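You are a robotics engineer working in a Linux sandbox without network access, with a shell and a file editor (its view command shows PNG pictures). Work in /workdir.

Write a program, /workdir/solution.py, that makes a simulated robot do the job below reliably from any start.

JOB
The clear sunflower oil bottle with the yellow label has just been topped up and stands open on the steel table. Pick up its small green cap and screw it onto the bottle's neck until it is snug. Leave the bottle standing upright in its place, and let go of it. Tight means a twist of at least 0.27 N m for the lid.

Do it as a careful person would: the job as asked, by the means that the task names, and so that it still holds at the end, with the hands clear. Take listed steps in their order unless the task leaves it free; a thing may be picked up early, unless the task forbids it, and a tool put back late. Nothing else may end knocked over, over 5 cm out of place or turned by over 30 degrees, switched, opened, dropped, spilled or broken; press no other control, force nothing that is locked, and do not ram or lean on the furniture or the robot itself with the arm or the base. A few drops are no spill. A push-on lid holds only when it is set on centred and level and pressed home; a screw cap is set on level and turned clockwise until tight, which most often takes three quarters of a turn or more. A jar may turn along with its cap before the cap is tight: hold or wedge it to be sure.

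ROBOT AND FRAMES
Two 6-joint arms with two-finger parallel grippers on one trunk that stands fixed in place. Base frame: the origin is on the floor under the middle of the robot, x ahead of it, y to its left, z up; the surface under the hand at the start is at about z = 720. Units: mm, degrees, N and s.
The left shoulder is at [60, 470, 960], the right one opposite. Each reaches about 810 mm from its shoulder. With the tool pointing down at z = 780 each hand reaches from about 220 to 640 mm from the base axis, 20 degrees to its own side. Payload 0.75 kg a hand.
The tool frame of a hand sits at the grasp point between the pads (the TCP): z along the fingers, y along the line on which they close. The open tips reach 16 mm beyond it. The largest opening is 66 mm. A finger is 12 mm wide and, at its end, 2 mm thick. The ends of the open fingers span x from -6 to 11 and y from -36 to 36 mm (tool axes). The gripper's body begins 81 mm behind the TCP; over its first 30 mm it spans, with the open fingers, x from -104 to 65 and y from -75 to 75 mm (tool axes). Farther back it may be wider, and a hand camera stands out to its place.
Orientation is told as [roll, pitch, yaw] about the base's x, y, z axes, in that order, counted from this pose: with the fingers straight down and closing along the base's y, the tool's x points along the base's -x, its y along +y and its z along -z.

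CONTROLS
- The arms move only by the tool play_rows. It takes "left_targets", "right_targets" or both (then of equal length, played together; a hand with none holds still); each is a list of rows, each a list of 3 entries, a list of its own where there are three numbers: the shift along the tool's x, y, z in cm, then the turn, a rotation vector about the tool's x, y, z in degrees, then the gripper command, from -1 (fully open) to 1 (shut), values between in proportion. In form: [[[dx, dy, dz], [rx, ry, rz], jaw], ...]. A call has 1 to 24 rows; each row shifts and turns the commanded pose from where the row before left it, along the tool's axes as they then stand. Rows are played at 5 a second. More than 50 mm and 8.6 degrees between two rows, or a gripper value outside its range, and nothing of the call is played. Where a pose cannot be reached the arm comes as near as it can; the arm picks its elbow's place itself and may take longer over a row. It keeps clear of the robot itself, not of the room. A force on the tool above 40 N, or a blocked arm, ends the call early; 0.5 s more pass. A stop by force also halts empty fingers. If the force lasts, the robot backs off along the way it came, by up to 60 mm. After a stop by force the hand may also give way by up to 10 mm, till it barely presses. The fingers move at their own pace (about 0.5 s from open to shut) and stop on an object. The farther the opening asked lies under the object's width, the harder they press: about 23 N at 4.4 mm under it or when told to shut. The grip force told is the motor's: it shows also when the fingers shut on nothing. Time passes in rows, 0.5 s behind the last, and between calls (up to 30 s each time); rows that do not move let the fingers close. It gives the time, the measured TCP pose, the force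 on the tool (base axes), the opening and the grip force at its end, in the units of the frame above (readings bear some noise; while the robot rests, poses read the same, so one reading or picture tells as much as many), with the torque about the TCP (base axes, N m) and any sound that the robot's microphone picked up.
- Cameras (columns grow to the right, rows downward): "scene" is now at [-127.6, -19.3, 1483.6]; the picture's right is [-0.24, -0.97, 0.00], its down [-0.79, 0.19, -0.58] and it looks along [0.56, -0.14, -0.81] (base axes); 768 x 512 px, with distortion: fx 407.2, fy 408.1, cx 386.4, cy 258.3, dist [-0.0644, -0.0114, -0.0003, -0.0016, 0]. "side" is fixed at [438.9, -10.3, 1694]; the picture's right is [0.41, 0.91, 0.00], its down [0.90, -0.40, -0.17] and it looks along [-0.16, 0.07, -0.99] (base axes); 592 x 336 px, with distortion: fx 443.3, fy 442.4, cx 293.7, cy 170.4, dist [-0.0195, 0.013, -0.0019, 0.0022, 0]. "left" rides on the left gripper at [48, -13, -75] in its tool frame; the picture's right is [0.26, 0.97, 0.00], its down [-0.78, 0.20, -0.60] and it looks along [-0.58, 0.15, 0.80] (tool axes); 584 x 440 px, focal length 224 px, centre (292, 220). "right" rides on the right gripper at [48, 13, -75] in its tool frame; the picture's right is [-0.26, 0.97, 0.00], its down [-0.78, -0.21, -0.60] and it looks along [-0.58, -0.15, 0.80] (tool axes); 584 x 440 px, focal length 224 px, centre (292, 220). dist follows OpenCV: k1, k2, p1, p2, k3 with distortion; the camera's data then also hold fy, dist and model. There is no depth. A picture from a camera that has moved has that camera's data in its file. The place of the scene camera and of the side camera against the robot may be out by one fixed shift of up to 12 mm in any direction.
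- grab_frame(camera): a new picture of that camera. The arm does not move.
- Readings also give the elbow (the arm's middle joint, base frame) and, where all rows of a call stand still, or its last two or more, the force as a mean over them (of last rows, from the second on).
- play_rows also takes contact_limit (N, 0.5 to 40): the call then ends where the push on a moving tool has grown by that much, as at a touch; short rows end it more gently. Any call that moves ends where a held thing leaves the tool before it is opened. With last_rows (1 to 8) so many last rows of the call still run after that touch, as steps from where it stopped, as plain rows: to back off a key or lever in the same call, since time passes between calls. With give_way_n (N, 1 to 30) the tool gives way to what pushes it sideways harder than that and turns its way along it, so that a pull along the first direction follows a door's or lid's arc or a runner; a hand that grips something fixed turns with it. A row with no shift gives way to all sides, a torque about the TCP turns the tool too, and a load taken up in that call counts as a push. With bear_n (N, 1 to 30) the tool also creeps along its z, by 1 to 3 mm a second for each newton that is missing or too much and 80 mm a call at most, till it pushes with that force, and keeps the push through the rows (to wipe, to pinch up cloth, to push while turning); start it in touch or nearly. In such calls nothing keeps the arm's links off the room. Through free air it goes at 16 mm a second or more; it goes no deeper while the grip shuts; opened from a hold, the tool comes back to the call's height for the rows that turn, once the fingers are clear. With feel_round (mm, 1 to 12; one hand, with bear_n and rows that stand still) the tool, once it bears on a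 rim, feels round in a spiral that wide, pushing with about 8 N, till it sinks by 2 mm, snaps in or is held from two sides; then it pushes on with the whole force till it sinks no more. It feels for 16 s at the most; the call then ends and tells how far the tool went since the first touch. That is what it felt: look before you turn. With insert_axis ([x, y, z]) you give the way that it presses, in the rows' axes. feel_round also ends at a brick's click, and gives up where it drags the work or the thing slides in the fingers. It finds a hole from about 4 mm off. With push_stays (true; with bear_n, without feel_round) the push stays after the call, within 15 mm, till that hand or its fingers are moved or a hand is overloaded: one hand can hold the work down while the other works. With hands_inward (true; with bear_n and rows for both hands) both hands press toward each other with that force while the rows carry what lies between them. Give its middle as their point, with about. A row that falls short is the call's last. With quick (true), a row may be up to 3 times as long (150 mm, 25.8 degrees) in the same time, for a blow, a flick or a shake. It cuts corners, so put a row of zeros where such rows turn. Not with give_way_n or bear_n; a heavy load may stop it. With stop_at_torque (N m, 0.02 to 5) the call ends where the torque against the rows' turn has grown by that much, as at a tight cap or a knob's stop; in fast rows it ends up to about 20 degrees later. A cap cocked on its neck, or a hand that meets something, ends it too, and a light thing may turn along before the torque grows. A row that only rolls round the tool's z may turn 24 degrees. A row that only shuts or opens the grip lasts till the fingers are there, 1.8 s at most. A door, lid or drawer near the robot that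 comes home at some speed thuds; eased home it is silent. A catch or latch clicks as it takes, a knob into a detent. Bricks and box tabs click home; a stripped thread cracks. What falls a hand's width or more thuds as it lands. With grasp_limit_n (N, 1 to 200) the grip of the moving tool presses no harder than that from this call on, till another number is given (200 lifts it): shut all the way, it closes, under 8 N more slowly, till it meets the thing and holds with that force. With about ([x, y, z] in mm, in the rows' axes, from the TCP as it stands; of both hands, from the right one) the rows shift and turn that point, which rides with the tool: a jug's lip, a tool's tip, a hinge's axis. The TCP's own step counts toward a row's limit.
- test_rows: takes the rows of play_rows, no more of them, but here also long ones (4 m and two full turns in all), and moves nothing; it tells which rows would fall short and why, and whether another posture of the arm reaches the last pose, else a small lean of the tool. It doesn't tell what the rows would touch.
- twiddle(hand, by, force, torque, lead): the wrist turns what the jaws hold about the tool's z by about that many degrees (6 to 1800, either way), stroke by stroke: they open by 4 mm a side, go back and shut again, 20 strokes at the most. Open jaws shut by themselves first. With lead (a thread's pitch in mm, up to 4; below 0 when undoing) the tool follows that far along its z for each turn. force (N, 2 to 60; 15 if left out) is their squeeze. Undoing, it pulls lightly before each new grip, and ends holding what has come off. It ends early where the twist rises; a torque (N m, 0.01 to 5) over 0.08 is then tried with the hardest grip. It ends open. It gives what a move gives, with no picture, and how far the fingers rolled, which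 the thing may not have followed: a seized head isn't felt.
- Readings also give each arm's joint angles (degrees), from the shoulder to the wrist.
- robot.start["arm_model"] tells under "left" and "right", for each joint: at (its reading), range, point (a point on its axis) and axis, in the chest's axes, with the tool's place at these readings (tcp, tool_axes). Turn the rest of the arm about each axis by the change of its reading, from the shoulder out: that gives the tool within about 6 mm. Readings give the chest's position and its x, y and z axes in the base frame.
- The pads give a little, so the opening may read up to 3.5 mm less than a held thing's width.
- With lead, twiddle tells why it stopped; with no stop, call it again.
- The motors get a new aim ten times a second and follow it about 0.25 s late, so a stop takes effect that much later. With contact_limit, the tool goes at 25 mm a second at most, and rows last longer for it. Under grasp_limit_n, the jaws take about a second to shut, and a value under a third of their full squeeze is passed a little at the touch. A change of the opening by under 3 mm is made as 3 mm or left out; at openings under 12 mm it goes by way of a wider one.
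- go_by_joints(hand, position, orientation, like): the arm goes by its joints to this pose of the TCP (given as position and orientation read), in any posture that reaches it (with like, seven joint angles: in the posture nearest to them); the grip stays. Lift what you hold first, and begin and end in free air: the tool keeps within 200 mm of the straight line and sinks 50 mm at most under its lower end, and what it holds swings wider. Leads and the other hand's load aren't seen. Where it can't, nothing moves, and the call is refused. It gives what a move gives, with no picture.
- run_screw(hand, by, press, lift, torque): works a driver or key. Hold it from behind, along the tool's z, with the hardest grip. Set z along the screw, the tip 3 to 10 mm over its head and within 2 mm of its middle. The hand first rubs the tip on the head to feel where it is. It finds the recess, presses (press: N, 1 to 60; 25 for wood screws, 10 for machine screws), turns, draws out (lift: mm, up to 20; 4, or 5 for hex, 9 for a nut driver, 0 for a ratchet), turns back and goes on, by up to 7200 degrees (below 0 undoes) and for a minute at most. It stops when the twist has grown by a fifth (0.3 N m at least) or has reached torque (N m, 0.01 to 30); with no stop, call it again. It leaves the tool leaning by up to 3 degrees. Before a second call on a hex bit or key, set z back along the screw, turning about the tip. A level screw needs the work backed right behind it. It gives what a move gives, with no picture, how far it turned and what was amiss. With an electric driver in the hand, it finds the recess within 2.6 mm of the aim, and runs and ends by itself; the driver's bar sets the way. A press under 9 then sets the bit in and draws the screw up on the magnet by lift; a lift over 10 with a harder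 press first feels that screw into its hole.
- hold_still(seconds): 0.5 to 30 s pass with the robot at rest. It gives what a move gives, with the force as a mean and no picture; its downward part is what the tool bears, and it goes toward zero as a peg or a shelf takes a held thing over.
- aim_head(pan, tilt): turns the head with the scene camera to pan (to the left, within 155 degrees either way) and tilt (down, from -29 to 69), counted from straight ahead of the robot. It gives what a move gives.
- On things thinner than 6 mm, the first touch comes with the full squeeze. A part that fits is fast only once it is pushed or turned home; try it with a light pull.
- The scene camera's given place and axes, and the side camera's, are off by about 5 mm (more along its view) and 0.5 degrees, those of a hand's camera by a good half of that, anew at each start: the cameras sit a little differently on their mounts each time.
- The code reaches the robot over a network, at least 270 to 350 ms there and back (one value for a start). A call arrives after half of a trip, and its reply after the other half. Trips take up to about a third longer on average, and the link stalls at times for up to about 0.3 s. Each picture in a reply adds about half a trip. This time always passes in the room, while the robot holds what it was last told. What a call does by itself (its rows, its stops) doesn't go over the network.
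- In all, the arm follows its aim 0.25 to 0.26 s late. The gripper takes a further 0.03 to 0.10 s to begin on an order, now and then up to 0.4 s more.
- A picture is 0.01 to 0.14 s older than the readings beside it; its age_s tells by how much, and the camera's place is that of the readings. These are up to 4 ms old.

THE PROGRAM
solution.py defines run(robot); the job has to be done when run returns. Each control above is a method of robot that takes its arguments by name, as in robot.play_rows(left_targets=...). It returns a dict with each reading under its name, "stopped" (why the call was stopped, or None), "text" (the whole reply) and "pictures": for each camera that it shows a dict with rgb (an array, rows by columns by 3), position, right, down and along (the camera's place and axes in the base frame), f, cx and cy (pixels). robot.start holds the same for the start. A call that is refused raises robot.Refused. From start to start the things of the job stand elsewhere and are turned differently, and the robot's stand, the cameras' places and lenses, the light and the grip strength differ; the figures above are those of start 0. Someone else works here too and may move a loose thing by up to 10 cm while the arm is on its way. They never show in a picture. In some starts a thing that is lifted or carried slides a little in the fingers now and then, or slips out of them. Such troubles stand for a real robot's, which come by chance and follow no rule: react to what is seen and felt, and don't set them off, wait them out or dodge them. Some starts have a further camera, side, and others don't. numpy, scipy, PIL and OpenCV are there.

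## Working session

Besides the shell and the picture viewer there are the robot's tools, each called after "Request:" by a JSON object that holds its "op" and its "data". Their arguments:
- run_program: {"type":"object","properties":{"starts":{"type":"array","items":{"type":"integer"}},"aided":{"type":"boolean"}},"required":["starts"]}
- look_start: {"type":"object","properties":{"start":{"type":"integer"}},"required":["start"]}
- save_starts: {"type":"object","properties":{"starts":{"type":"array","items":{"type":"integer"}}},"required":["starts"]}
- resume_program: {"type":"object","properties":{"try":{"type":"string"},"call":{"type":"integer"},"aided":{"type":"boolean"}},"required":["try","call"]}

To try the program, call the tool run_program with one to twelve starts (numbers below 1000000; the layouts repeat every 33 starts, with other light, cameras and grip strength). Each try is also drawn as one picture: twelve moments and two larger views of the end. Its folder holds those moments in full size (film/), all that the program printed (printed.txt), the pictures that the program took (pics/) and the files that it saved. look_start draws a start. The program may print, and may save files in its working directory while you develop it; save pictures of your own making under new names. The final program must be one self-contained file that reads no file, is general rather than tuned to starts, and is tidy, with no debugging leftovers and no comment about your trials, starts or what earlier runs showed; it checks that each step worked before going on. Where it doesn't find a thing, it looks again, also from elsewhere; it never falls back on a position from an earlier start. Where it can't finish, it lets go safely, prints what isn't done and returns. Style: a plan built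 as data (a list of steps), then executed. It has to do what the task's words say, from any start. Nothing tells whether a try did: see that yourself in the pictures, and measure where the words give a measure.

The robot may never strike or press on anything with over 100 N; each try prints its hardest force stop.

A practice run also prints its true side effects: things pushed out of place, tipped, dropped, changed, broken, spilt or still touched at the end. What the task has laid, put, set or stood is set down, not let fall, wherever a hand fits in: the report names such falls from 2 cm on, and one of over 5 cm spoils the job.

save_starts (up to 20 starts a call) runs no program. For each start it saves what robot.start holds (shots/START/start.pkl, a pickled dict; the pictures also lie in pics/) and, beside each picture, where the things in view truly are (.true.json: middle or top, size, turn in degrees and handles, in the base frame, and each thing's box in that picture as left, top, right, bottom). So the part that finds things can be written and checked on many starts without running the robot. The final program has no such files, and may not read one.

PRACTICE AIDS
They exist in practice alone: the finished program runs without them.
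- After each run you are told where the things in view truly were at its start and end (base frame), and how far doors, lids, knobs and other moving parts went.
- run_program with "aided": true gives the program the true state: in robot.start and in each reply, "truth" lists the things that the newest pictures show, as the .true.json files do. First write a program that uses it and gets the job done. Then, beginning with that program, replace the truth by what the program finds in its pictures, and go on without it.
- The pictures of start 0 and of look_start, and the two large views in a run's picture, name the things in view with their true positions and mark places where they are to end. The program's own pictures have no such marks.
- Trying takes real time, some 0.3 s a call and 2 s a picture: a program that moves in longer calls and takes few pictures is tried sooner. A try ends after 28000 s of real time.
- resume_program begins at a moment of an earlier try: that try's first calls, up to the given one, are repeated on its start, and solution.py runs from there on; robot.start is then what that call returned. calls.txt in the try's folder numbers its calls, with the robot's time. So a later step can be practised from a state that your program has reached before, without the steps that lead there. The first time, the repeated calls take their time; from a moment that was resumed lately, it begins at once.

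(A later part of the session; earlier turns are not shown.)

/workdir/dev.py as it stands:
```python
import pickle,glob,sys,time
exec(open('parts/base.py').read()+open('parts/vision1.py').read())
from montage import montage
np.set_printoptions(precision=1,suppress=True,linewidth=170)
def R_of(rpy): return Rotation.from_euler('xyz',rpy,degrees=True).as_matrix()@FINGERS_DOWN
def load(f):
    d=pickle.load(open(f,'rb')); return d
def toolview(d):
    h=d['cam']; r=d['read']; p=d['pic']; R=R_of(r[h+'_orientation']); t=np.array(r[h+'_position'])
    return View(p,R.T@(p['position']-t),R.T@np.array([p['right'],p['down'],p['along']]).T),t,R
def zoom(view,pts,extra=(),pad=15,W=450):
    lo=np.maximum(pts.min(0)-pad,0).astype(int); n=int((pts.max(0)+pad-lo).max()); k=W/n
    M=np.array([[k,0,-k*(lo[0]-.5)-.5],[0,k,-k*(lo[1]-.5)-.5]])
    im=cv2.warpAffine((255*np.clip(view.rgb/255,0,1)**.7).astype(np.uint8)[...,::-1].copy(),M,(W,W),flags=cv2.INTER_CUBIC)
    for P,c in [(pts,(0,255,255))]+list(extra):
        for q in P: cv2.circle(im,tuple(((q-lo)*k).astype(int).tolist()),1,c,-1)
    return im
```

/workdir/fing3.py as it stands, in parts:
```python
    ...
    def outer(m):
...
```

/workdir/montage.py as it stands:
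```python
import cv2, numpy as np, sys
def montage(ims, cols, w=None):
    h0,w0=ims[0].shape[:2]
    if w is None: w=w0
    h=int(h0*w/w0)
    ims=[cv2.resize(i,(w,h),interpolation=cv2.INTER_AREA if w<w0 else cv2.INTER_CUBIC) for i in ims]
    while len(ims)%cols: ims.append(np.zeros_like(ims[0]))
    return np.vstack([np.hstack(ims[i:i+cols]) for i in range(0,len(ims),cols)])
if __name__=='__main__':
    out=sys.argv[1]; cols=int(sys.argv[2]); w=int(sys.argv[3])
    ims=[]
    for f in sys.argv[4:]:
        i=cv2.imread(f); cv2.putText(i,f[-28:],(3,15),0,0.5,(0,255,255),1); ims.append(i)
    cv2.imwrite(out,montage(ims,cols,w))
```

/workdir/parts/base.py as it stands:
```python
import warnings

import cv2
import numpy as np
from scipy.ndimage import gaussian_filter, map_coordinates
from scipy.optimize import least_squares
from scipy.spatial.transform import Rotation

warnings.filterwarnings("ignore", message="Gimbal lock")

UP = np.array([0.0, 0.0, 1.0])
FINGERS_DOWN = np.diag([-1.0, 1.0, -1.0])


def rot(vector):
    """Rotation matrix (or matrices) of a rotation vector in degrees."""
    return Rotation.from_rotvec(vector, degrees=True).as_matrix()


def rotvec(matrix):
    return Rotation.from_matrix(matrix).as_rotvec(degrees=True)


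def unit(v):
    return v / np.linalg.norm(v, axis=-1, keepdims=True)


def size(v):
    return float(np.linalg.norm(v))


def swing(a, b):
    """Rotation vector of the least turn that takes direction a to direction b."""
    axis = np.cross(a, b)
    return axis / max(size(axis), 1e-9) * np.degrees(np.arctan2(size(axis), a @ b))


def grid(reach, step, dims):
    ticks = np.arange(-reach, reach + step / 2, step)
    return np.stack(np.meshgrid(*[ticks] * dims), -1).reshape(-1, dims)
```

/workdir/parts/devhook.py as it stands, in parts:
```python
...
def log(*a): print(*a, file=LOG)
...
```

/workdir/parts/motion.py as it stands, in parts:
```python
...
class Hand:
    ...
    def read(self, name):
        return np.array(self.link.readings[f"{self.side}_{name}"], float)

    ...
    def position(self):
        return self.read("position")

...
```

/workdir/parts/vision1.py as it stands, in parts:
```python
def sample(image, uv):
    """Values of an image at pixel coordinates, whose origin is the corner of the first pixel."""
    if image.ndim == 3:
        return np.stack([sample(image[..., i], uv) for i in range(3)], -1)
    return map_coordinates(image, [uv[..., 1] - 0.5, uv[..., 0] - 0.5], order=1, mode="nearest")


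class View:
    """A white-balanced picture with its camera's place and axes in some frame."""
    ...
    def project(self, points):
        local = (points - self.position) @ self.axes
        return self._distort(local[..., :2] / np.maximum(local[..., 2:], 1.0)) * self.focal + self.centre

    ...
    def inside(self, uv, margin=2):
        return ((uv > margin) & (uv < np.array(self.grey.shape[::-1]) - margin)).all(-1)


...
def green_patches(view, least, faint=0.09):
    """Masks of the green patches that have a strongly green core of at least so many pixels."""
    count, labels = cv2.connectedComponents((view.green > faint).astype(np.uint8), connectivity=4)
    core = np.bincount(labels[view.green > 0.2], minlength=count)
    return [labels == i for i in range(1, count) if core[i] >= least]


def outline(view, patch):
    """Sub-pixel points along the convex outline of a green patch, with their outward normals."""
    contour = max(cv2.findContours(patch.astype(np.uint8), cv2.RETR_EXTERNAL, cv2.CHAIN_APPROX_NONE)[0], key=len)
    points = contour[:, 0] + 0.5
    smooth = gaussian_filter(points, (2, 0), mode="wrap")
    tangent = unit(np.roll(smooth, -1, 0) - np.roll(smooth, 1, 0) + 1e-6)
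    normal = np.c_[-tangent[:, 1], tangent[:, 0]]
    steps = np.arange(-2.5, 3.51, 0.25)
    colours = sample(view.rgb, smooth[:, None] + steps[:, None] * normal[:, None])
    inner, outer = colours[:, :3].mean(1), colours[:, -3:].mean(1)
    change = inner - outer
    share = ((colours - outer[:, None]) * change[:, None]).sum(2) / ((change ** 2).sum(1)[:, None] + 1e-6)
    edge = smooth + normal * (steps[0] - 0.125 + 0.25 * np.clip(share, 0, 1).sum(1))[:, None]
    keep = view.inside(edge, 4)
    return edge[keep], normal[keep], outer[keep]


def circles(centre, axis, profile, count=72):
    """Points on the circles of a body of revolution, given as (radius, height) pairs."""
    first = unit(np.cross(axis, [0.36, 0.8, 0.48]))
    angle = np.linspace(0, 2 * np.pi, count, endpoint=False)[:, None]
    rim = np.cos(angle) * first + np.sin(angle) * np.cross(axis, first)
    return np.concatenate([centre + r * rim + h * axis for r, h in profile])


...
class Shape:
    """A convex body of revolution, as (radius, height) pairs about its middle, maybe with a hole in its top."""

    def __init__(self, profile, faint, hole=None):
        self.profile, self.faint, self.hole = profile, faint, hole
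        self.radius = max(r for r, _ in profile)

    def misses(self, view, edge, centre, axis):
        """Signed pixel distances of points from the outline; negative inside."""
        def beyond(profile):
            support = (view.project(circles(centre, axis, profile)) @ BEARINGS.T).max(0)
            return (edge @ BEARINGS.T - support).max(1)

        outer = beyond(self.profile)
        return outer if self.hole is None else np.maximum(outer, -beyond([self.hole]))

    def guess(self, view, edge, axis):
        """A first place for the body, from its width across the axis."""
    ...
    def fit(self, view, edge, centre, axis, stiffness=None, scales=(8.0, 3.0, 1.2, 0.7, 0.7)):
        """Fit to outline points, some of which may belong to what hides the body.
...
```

View /workdir/viz/a.png

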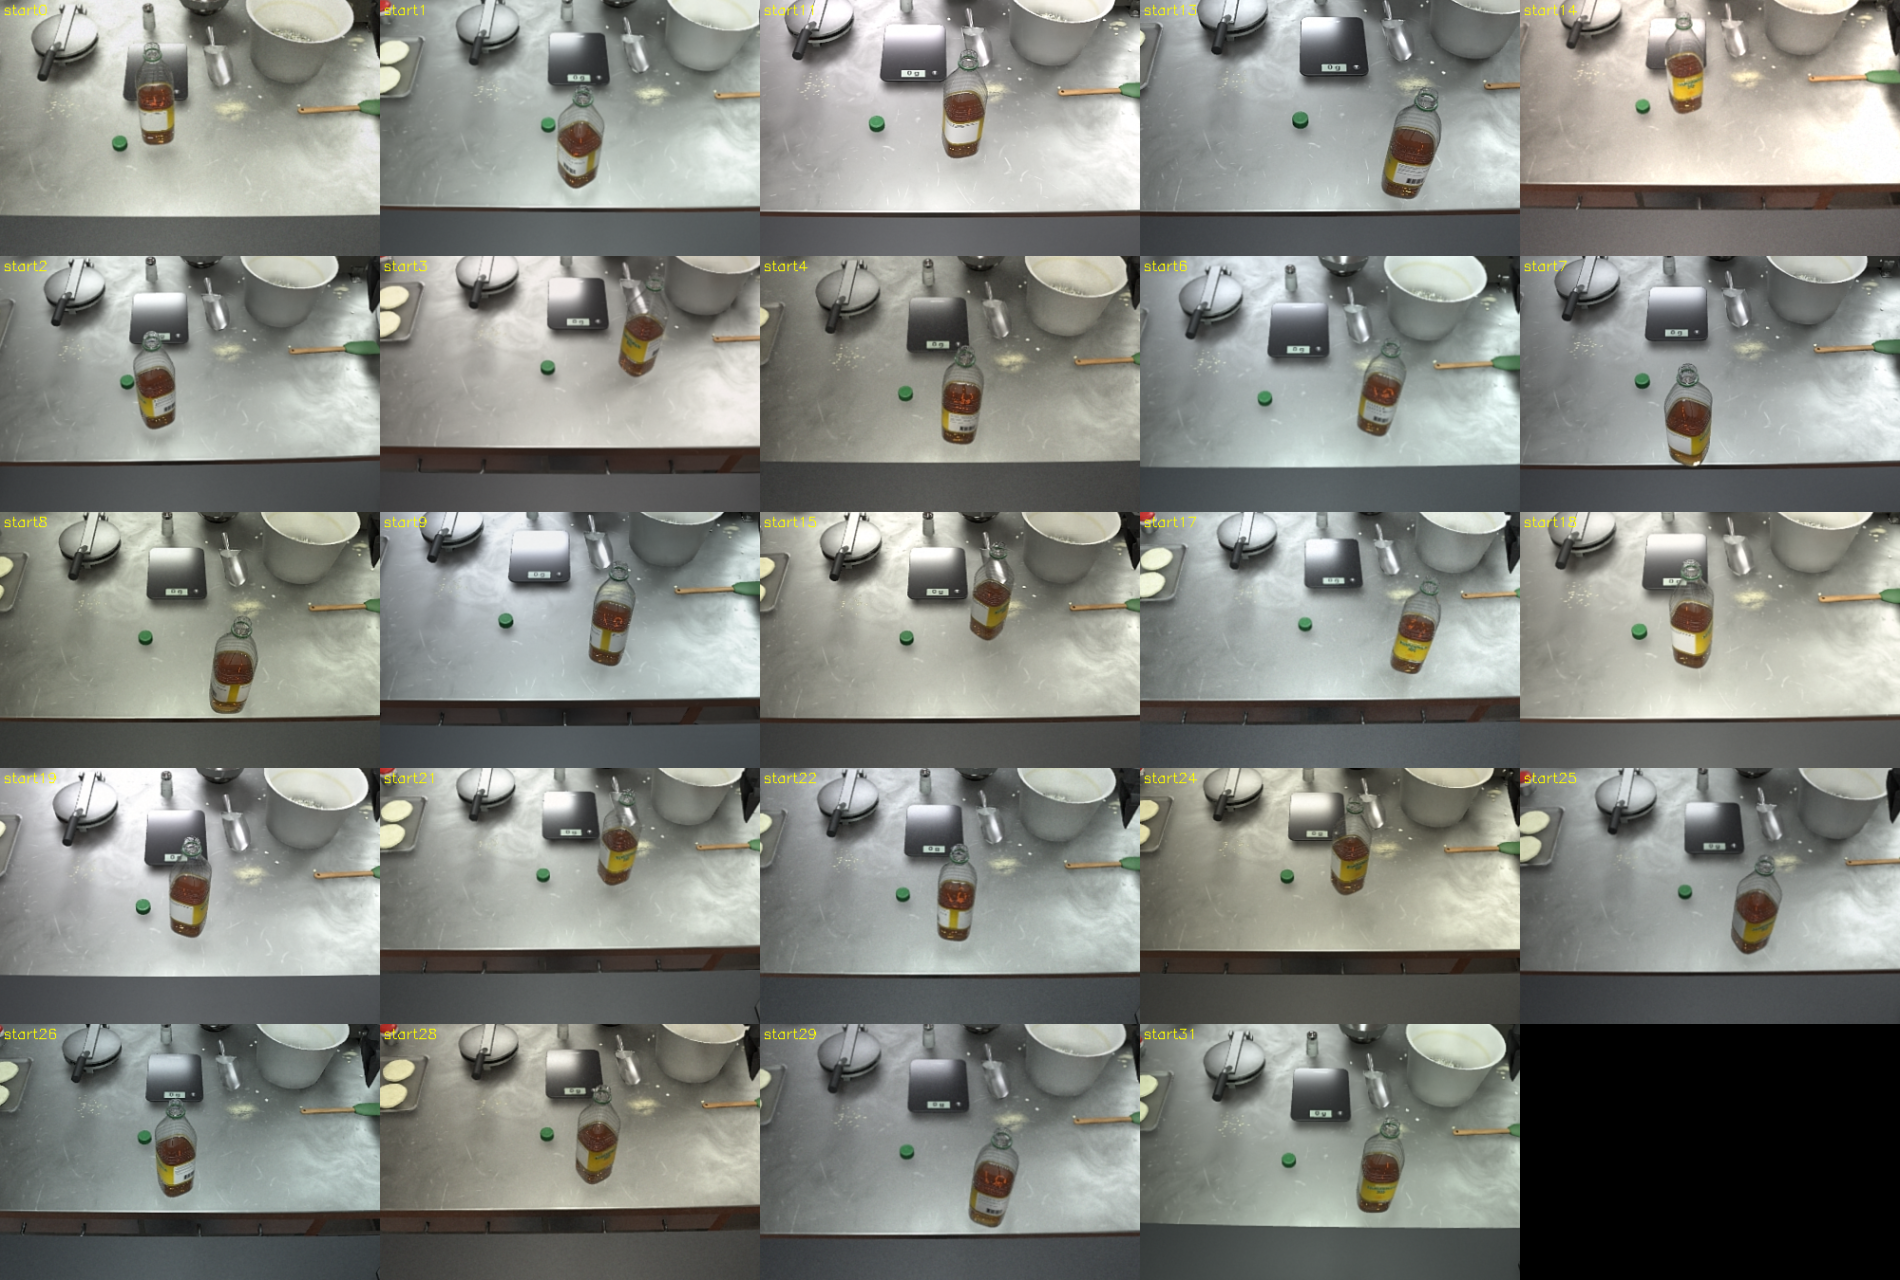

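```bash
cd /workdir; cat > parts/find.py <<'E'


TABLE = 720.0
RING_HEIGHT = 252.0  # of the green tamper ring, over the bottle's foot
SEATED = 15.0  # height of the cap's middle over the ring once it is on the thread

CAP = Shape([(17.9, -9), (17.72, 6.57), (16.95, 8.27), (15.15, 9)], faint=0.09)
RING = Shape([(18.3, -1.75), (18.3, 1.75)], faint=0.14, hole=(17.0, 1.75))
CLOSURE = Shape(RING.profile + [(r, h + SEATED) for r, h in CAP.profile], faint=0.09, bridge=9)


def find(shape, view, near, reach, axis=UP, stiffness=None):
    """Centre and axis of the green shape that shows best within reach of a point, or None."""
    best, most = None, 0.0
    for patch in green_patches(view, 12, shape.faint):
        edge = outline(view, patch)[0]
        if len(edge) < 20:
            continue
        centre = shape.guess(view, edge, axis)
        if size(centre - near) > reach + 0.2 * size(near - view.position):
            continue
        centre, found_axis, miss = shape.fit(view, edge, centre, axis, stiffness)
        width = 2 * shape.radius * view.focal[0] / size(centre - view.position)
        score = (np.abs(miss) < 0.8).sum() / width
        if size(centre - near) < reach and score > most:
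            best, most = (centre, found_axis), score
    return best if most > 1.0 else None


def spot_bottle(view):
    """Foot of the upright bottle, from the outline of its amber oil in a view from afar, or None."""
    feet = np.c_[grid(450, 6, 2) + [450, 0], np.full(151 ** 2, TABLE)]
    feet = feet[view.inside(view.project(feet), 10)]
    away = unit((feet - view.position) * [1, 1, 0])[:, None]
    across = np.cross(UP, away)
    amber = np.clip(view.amber / 0.35, 0, 1)

    def share(places):
        far, side, high = np.array(places, float).T[:, :, None]
        return sample(amber, view.project(feet[:, None] + far * away + side * across + high * UP)).mean(1)

    surface = share([(a, b, 130) for a in (-25, 0, 25) for b in (-25, 0, 25)])
    base = share([(-33, b, h) for b in (-18, 0, 18) for h in (8, 18)])
    around = share([(0, b, h) for b in (-54, 54) for h in (30, 80, 130)]
                   + [(a, b, h) for a, h in ((-56, 0), (56, 140)) for b in (-15, 0, 15)])
    score = (surface + base) / 2 - around
    good = score > score.max() - 0.08
    return feet[good].mean(0) if score.max() > 0.55 and np.ptp(feet[good], axis=0).max() < 80 else None


def spot_caps(view):
    """Places on the table where a green patch of the cap's size shows, the likeliest first."""
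    found = []
    for patch in green_patches(view, 8, CAP.faint):
        ray = view.ray(np.argwhere(patch).mean(0)[::-1] + 0.5)
        if ray[2] > -0.2:
            continue
        centre = view.position + ray * (TABLE + 9 - view.position[2]) / ray[2]
        whole = cv2.contourArea(cv2.convexHull(view.project(circles(centre, UP, CAP.profile)).astype(np.float32)))
        share = patch.sum() / whole
        if 0.4 < share < 1.6:
            found.append((abs(share - 1), centre))
    return [centre for _, centre in sorted(found, key=lambda item: item[0])]


def spot_table_edge(view, before):
    """x of the table's front edge: the last long step from dark to steel short of x = before, or None."""
    xs, ys = np.arange(120.0, before, 3), np.arange(-250.0, 300, 10)
    points = np.stack(np.broadcast_arrays(xs[:, None], ys, TABLE), -1)
    shade = np.log(sample(view.grey, view.project(points)) + 10)
    step = np.median(shade[6:] - shade[:-6], axis=1)
    strong = np.flatnonzero(step > max(0.15, 0.5 * step.max()))
    return float(xs[strong[-1]] + 3) if len(strong) else None
E
sed -i 's/def __init__(self, profile, faint, hole=None):/def __init__(self, profile, faint, hole=None, bridge=0):/' parts/vision1.py
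sed -i "s#exec(open('parts/base.py').read()+open('parts/vision1.py').read())#exec(''.join(open('/workdir/parts/%s.py'%p).read() for p in ('base','vision1','find','motion')))#" dev.py
cat > t_survey.py <<'E'
from dev import *
for f in sorted(glob.glob('runs/01[45]_start*/s01_scene_.pkl')):
    d=load(f); t0=time.time(); v=View(d['pic']); T={t['name']:np.array(t['centre']) for t in d['truth']}
    b=spot_bottle(v); c=spot_caps(v); e=spot_table_edge(v,T['sunflower oil bottle'][0])
    print(f[9:-15],'b',None if b is None else (b-T['sunflower oil bottle'])[:2],'c',[(x-T['lid'])[:2] for x in c],'edge',e and e-(T['lid'][0]-225),'%.1fs'%(time.time()-t0))
E
python t_survey.py
```

```text
start0 b [-4.   6.2] c [array([-8.5,  6.4])] edge 37.0 0.2s
start1 b [ 7. -9.] c [array([ 2.5, -8. ]), array([419.2, 915.2])] edge 8.0 0.2s
start11 b [6.2 8. ] c [array([ 0.8, 11.1])] edge 8.0 0.2s
start13 b [15.7  0.2] c [array([12.1,  8.1]), array([421.2, 960.3])] edge 14.0 0.2s
start14 b [12.5  7.5] c [array([ 8. , 10.3])] edge 12.0 0.2s
start2 b [ 2.2 -0.2] c [array([-4.6,  0.4])] edge 2.0 0.2s
start3 b [ 0. -7.] c [array([-5.7, -6.2])] edge 0.0 0.2s
start4 b [12. -2.] c [array([ 8.6, -1.4])] edge 55.0 0.2s
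start6 b [ 2.  -2.7] c [array([-5.9, -0.6])] edge 40.0 0.2s
start7 b [2.6 2.8] c [array([1.8, 4.8])] edge 5.0 0.2s
start8 b [ 6. -3.] c [array([-2.9,  1.4])] edge 5.0 0.2s
start9 b [ 8. -5.] c [array([ 3.3, -1.7])] edge 9.0 0.2s
start15 b [ 3. -3.] c [array([-2.9, -2.9])] edge 2.0 0.2s
start17 b [ 2.3 -2.2] c [array([-6.1,  1.4])] edge 3.0 0.2s
start18 b [21.   6.3] c [array([17. ,  8.2])] edge 20.0 0.2s
start19 b [9.2 0.8] c [array([4. , 1.9])] edge 49.0 0.2s
start21 b [15.8 -0.2] c [array([8.9, 7.4])] edge 12.0 0.2s
start22 b [2. 8.] c [array([-3.9,  7.6])] edge 5.0 0.2s
start24 b [10.8 -4.2] c [array([ 3.9, -1.4])] edge 12.0 0.2s
start25 b [10.3 -4. ] c [array([4.1, 1.2])] edge 11.0 0.2s
start26 b [-5.  6.] c [array([-9.2,  8.5]), array([414.2, 944.2])] edge -3.0 0.2s
start28 b [ 7.8 -9.5] c [array([ 0.3, -3.7])] edge 6.0 0.2s
start29 b [ 1. -6.] c [array([-8.7, -5. ])] edge -1.0 0.2s
start31 b [ 12.2 -11.8] c [array([10.5, -7.1])] edge 55.0 0.2s
```

```bash
cd /workdir; python - <<'E'
s=open('parts/find.py').read()
a=s.index("def find("); b=s.index("def spot_bottle")
s=s[:a]+'''def find(shape, view, near, reach, axis=UP, stiffness=None, beside_ring=None):
    """Centre and axis of the green shape that shows best within reach of a point, or None."""
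    edges = [outline(view, patch) for patch in green_patches(view, 12, shape.faint)]
    if beside_ring is not None:
        edges = [edge[RING.misses(view, edge, beside_ring, UP) > 3] for edge in edges]
    edges = [edge for edge in edges if len(edge) >= 15]
    leeway = np.array([reach, reach, min(reach, 45)])
    guesses = [shape.guess(view, edge, axis) for edge in edges]
    best, most = None, 1.0
    for start in [near] + [g for g in guesses if (np.abs(g - near) < leeway + 0.2 * size(g - view.position)).all()]:
        parts = [e for e in edges if np.median(shape.misses(view, e, start, axis)) < 0.2 * shape.width(view, start)]
        if not parts:
            continue
        centre, fitted_axis, miss = shape.fit(view, np.concatenate(parts), start, axis, stiffness)
        score = ((np.abs(miss) < 0.8).sum() - 0.5 * (miss > 3).sum()) / shape.width(view, centre)
        if score > most and (np.abs(centre - near) < leeway).all():
            best, most = (centre, fitted_axis), score
    find.score = most
    return best


'''+s[b:]
s=s.replace(", bridge=9","")
open('parts/find.py','w').write(s)
s=open('parts/vision1.py').read()
s=s.replace(", bridge=0","").replace('''    def misses(self, view, edge, centre, axis):''','''    def width(self, view, centre):
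        """About how many pixels wide the body shows."""
        return 2 * self.radius * view.focal[0] / size(centre - view.position)

    def misses(self, view, edge, centre, axis):''')
s=s.replace('''    keep = view.inside(edge, 4)
    return edge[keep], normal[keep], outer[keep]''','''    return edge[view.inside(edge, 4)]''').replace("Sub-pixel points along the convex outline of a green patch, with their outward normals.","Sub-pixel points along the outline of a green patch.")
open('parts/vision1.py','w').write(s)
E
cat >> dev.py <<'E'
def worldview(d):
    v,t,R=toolview(d); A=d['lean']@R
    v.position=t+A@(v.position+(0 if d['mount'] is None else d['mount'])); v.axes=A@v.axes
    return v,t,A
def truth(d,n):
    for t in d['truth'] or []:
        if t['name'].startswith(n): return np.array(t['centre'],float)
def hull(v,shape,c,a): return cv2.convexHull(v.project(circles(c,a,shape.profile)).astype(np.float32))[:,0]
E
cat > t_fit.py <<'E'
from dev import *
ring0=np.array([315.3,62.2,963.4])
for f in sorted(glob.glob('runs/007_start5/s*.pkl')):
    d=load(f); v,t,A=worldview(d); t0=time.time(); r=find(RING,v,np.array([349.,-127,962]),30)
    print(f[5:-4],r and r[0],'%.2f %.2fs'%(find.score,time.time()-t0))
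for f in sorted(glob.glob('runs/01[0-3]_start5/s*right*.pkl'))[:22]:
    d=load(f); v,t,A=worldview(d); ring=t+A@np.array([11.2,0,6.5])
    tc=truth(d,'lid')-truth(d,'sun')-[0,0,116.5]
    t0=time.time(); c=find(CAP,v,ring+UP*max(tc[2]+3,15),25,stiffness=0.1,beside_ring=ring); s=find.score; t1=time.time()-t0
    k=find(CLOSURE,v,ring+[2,-2,1],15)
    print(f[5:-4],'true',tc,'cap',c and c[0]-ring,c and swing(UP,c[1])[:2],'%.2f %.2fs'%(s,t1),'clos',k and k[0]-ring,'%.2f'%find.score)
E
python t_fit.py
```

```text
007_start5/s01_right_neck [ 341.4 -129.   960.3] 1.68 0.08s
007_start5/s02_right_neck [ 349.6 -126.7  962.2] 1.74 0.09s
007_start5/s03_right_neck [ 349.8 -128.1  961.9] 1.58 0.09s
007_start5/s04_right_probe8 [ 350.9 -124.7  960. ] 1.62 0.09s
007_start5/s05_right_probe0 [ 350.3 -124.   960.3] 1.63 0.09s
007_start5/s06_right_probe-6 [ 350.  -127.3  961.4] 1.58 0.10s
007_start5/s07_right_probe-10 [ 349.  -125.9  962.3] 1.62 0.09s
007_start5/s08_right_probe-14 [ 349.  -125.8  962. ] 1.87 0.10s
007_start5/s09_right_probe-18 [ 347.7 -125.1  962.7] 1.39 0.10s
007_start5/s10_right_probe-24 [ 349.  -127.9  962.6] 1.66 0.09s
010_start5/s02_right_align true [ 0.   5.  49.5] cap [-1.2  4.2 49.5] [-2.9 -0.8] 1.87 0.11s clos [-1.2 -0.5  0.3] 1.17
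010_start5/s03_right_align true [-3.   2.  56.5] cap None None 1.00 0.09s clos [-1.3 -0.6  0.4] 1.21
011_start5/s02_right_align true [ 0.   3.  41.5] cap [-1.4  1.8 41.6] [0.5 0. ] 2.23 0.12s clos [-1.2 -0.5  0.4] 1.13
011_start5/s03_right_align true [ 1.   1.  43.5] cap [-0.2  0.4 42.8] [-4.   3.3] 2.14 0.11s clos [-1.1 -0.4  0.3] 1.23
011_start5/s05_right_align true [ 1.   1.  42.5] cap [-0.5 -0.3 42.2] [-4.8  3.9] 2.03 0.12s clos [-1.2 -0.5  0.4] 1.19
011_start5/s07_right_down true [ 0.   1.  37.5] cap [-1.  -0.1 36.8] [0.2 0.9] 2.37 0.12s clos [-1.1 -0.3  0.2] 1.22
011_start5/s08_right_down true [ 0.   0.  32.5] cap [-1.  -1.2 31.6] [-1.8  2.2] 1.87 0.11s clos [-0.9 -0.  -0. ] 1.19
011_start5/s09_right_down true [ 0.   0.  27.5] cap [-1.8 -1.5 27.2] [-1.1  1.4] 1.98 0.12s clos None 1.00
011_start5/s10_right_down true [ 0.   0.  24.5] cap [-1.7 -2.  24.7] [0.2 0.6] 1.78 0.11s clos None 1.00
011_start5/s11_right_down true [ 0.  -1.  19.5] cap [-1.8 -2.3 19.3] [0.2 0.6] 1.75 0.11s clos [-0.9 -1.2 11.6] 1.42
011_start5/s12_right_bear true [ 0.   0.  17.5] cap [-1.7 -1.6 17. ] [0.8 0.8] 1.60 0.11s clos [-2.4 -2.7  1.9] 1.38
012_start5/s01_right_ true [ 0.   0.  16.5] cap [-1.5 -1.5 16.4] [-0.1 -0.4] 1.90 0.11s clos [-1.8 -2.4  1.5] 1.90
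012_start5/s02_right_ true [ 0.   0.  16.5] cap [-3.  -3.  16.5] [-1.4  0.8] 1.85 0.10s clos [-1.6 -1.6  1. ] 2.26
012_start5/s03_right_ true [ 0.   0.  15.5] cap [-2.1 -1.8 15.7] [-0.   0.3] 2.13 0.11s clos [-1.5 -0.8  0.6] 2.62
012_start5/s04_right_ true [-1.   1.  15.5] cap [ 2.   7.6 12.8] [ 3.2 -2.8] 1.17 0.11s clos [-0.9  0.  -0.1] 2.02
012_start5/s05_right_twiddle true [ 0.   0.  16.5] cap [-2.  -2.1 14.9] [ 2.2 -0.4] 1.23 0.11s clos [-1.3 -1.1  0.2] 2.15
012_start5/s07_right_twiddle true [ 0.   0.  15.5] cap [-2.  -2.1 14.6] [1.4 0. ] 1.06 0.10s clos [-1.4 -1.1  0.1] 2.25
012_start5/s09_right_twiddle true [ 0.   0.  15.5] cap [-1.2 -1.2 14.7] [-12.6  13.7] 1.26 0.11s clos [-1.2 -1.   0.1] 2.11
013_start5/s02_right_ true [-1.   0.  15.5] cap [-1.6 -1.8 15. ] [-0.5 -0.1] 2.45 0.09s clos [-0.5 -0.5 -0.2] 1.95
013_start5/s03_right_ true [-1.   0.  14.5] cap None None 1.00 0.11s clos [-0.6  1.2 -0.8] 1.67
013_start5/s04_right_ true [ 0.   0.  14.5] cap [-3.3 -2.   4.4] [2.3 1.7] 1.04 0.10s clos None 1.00
013_start5/s05_right_ true [-1.  -3.  14.5] cap [ 2.9  1.  10.4] [0.4 3.5] 1.34 0.15s clos [ 3.7  1.9 -4. ] 1.01
```

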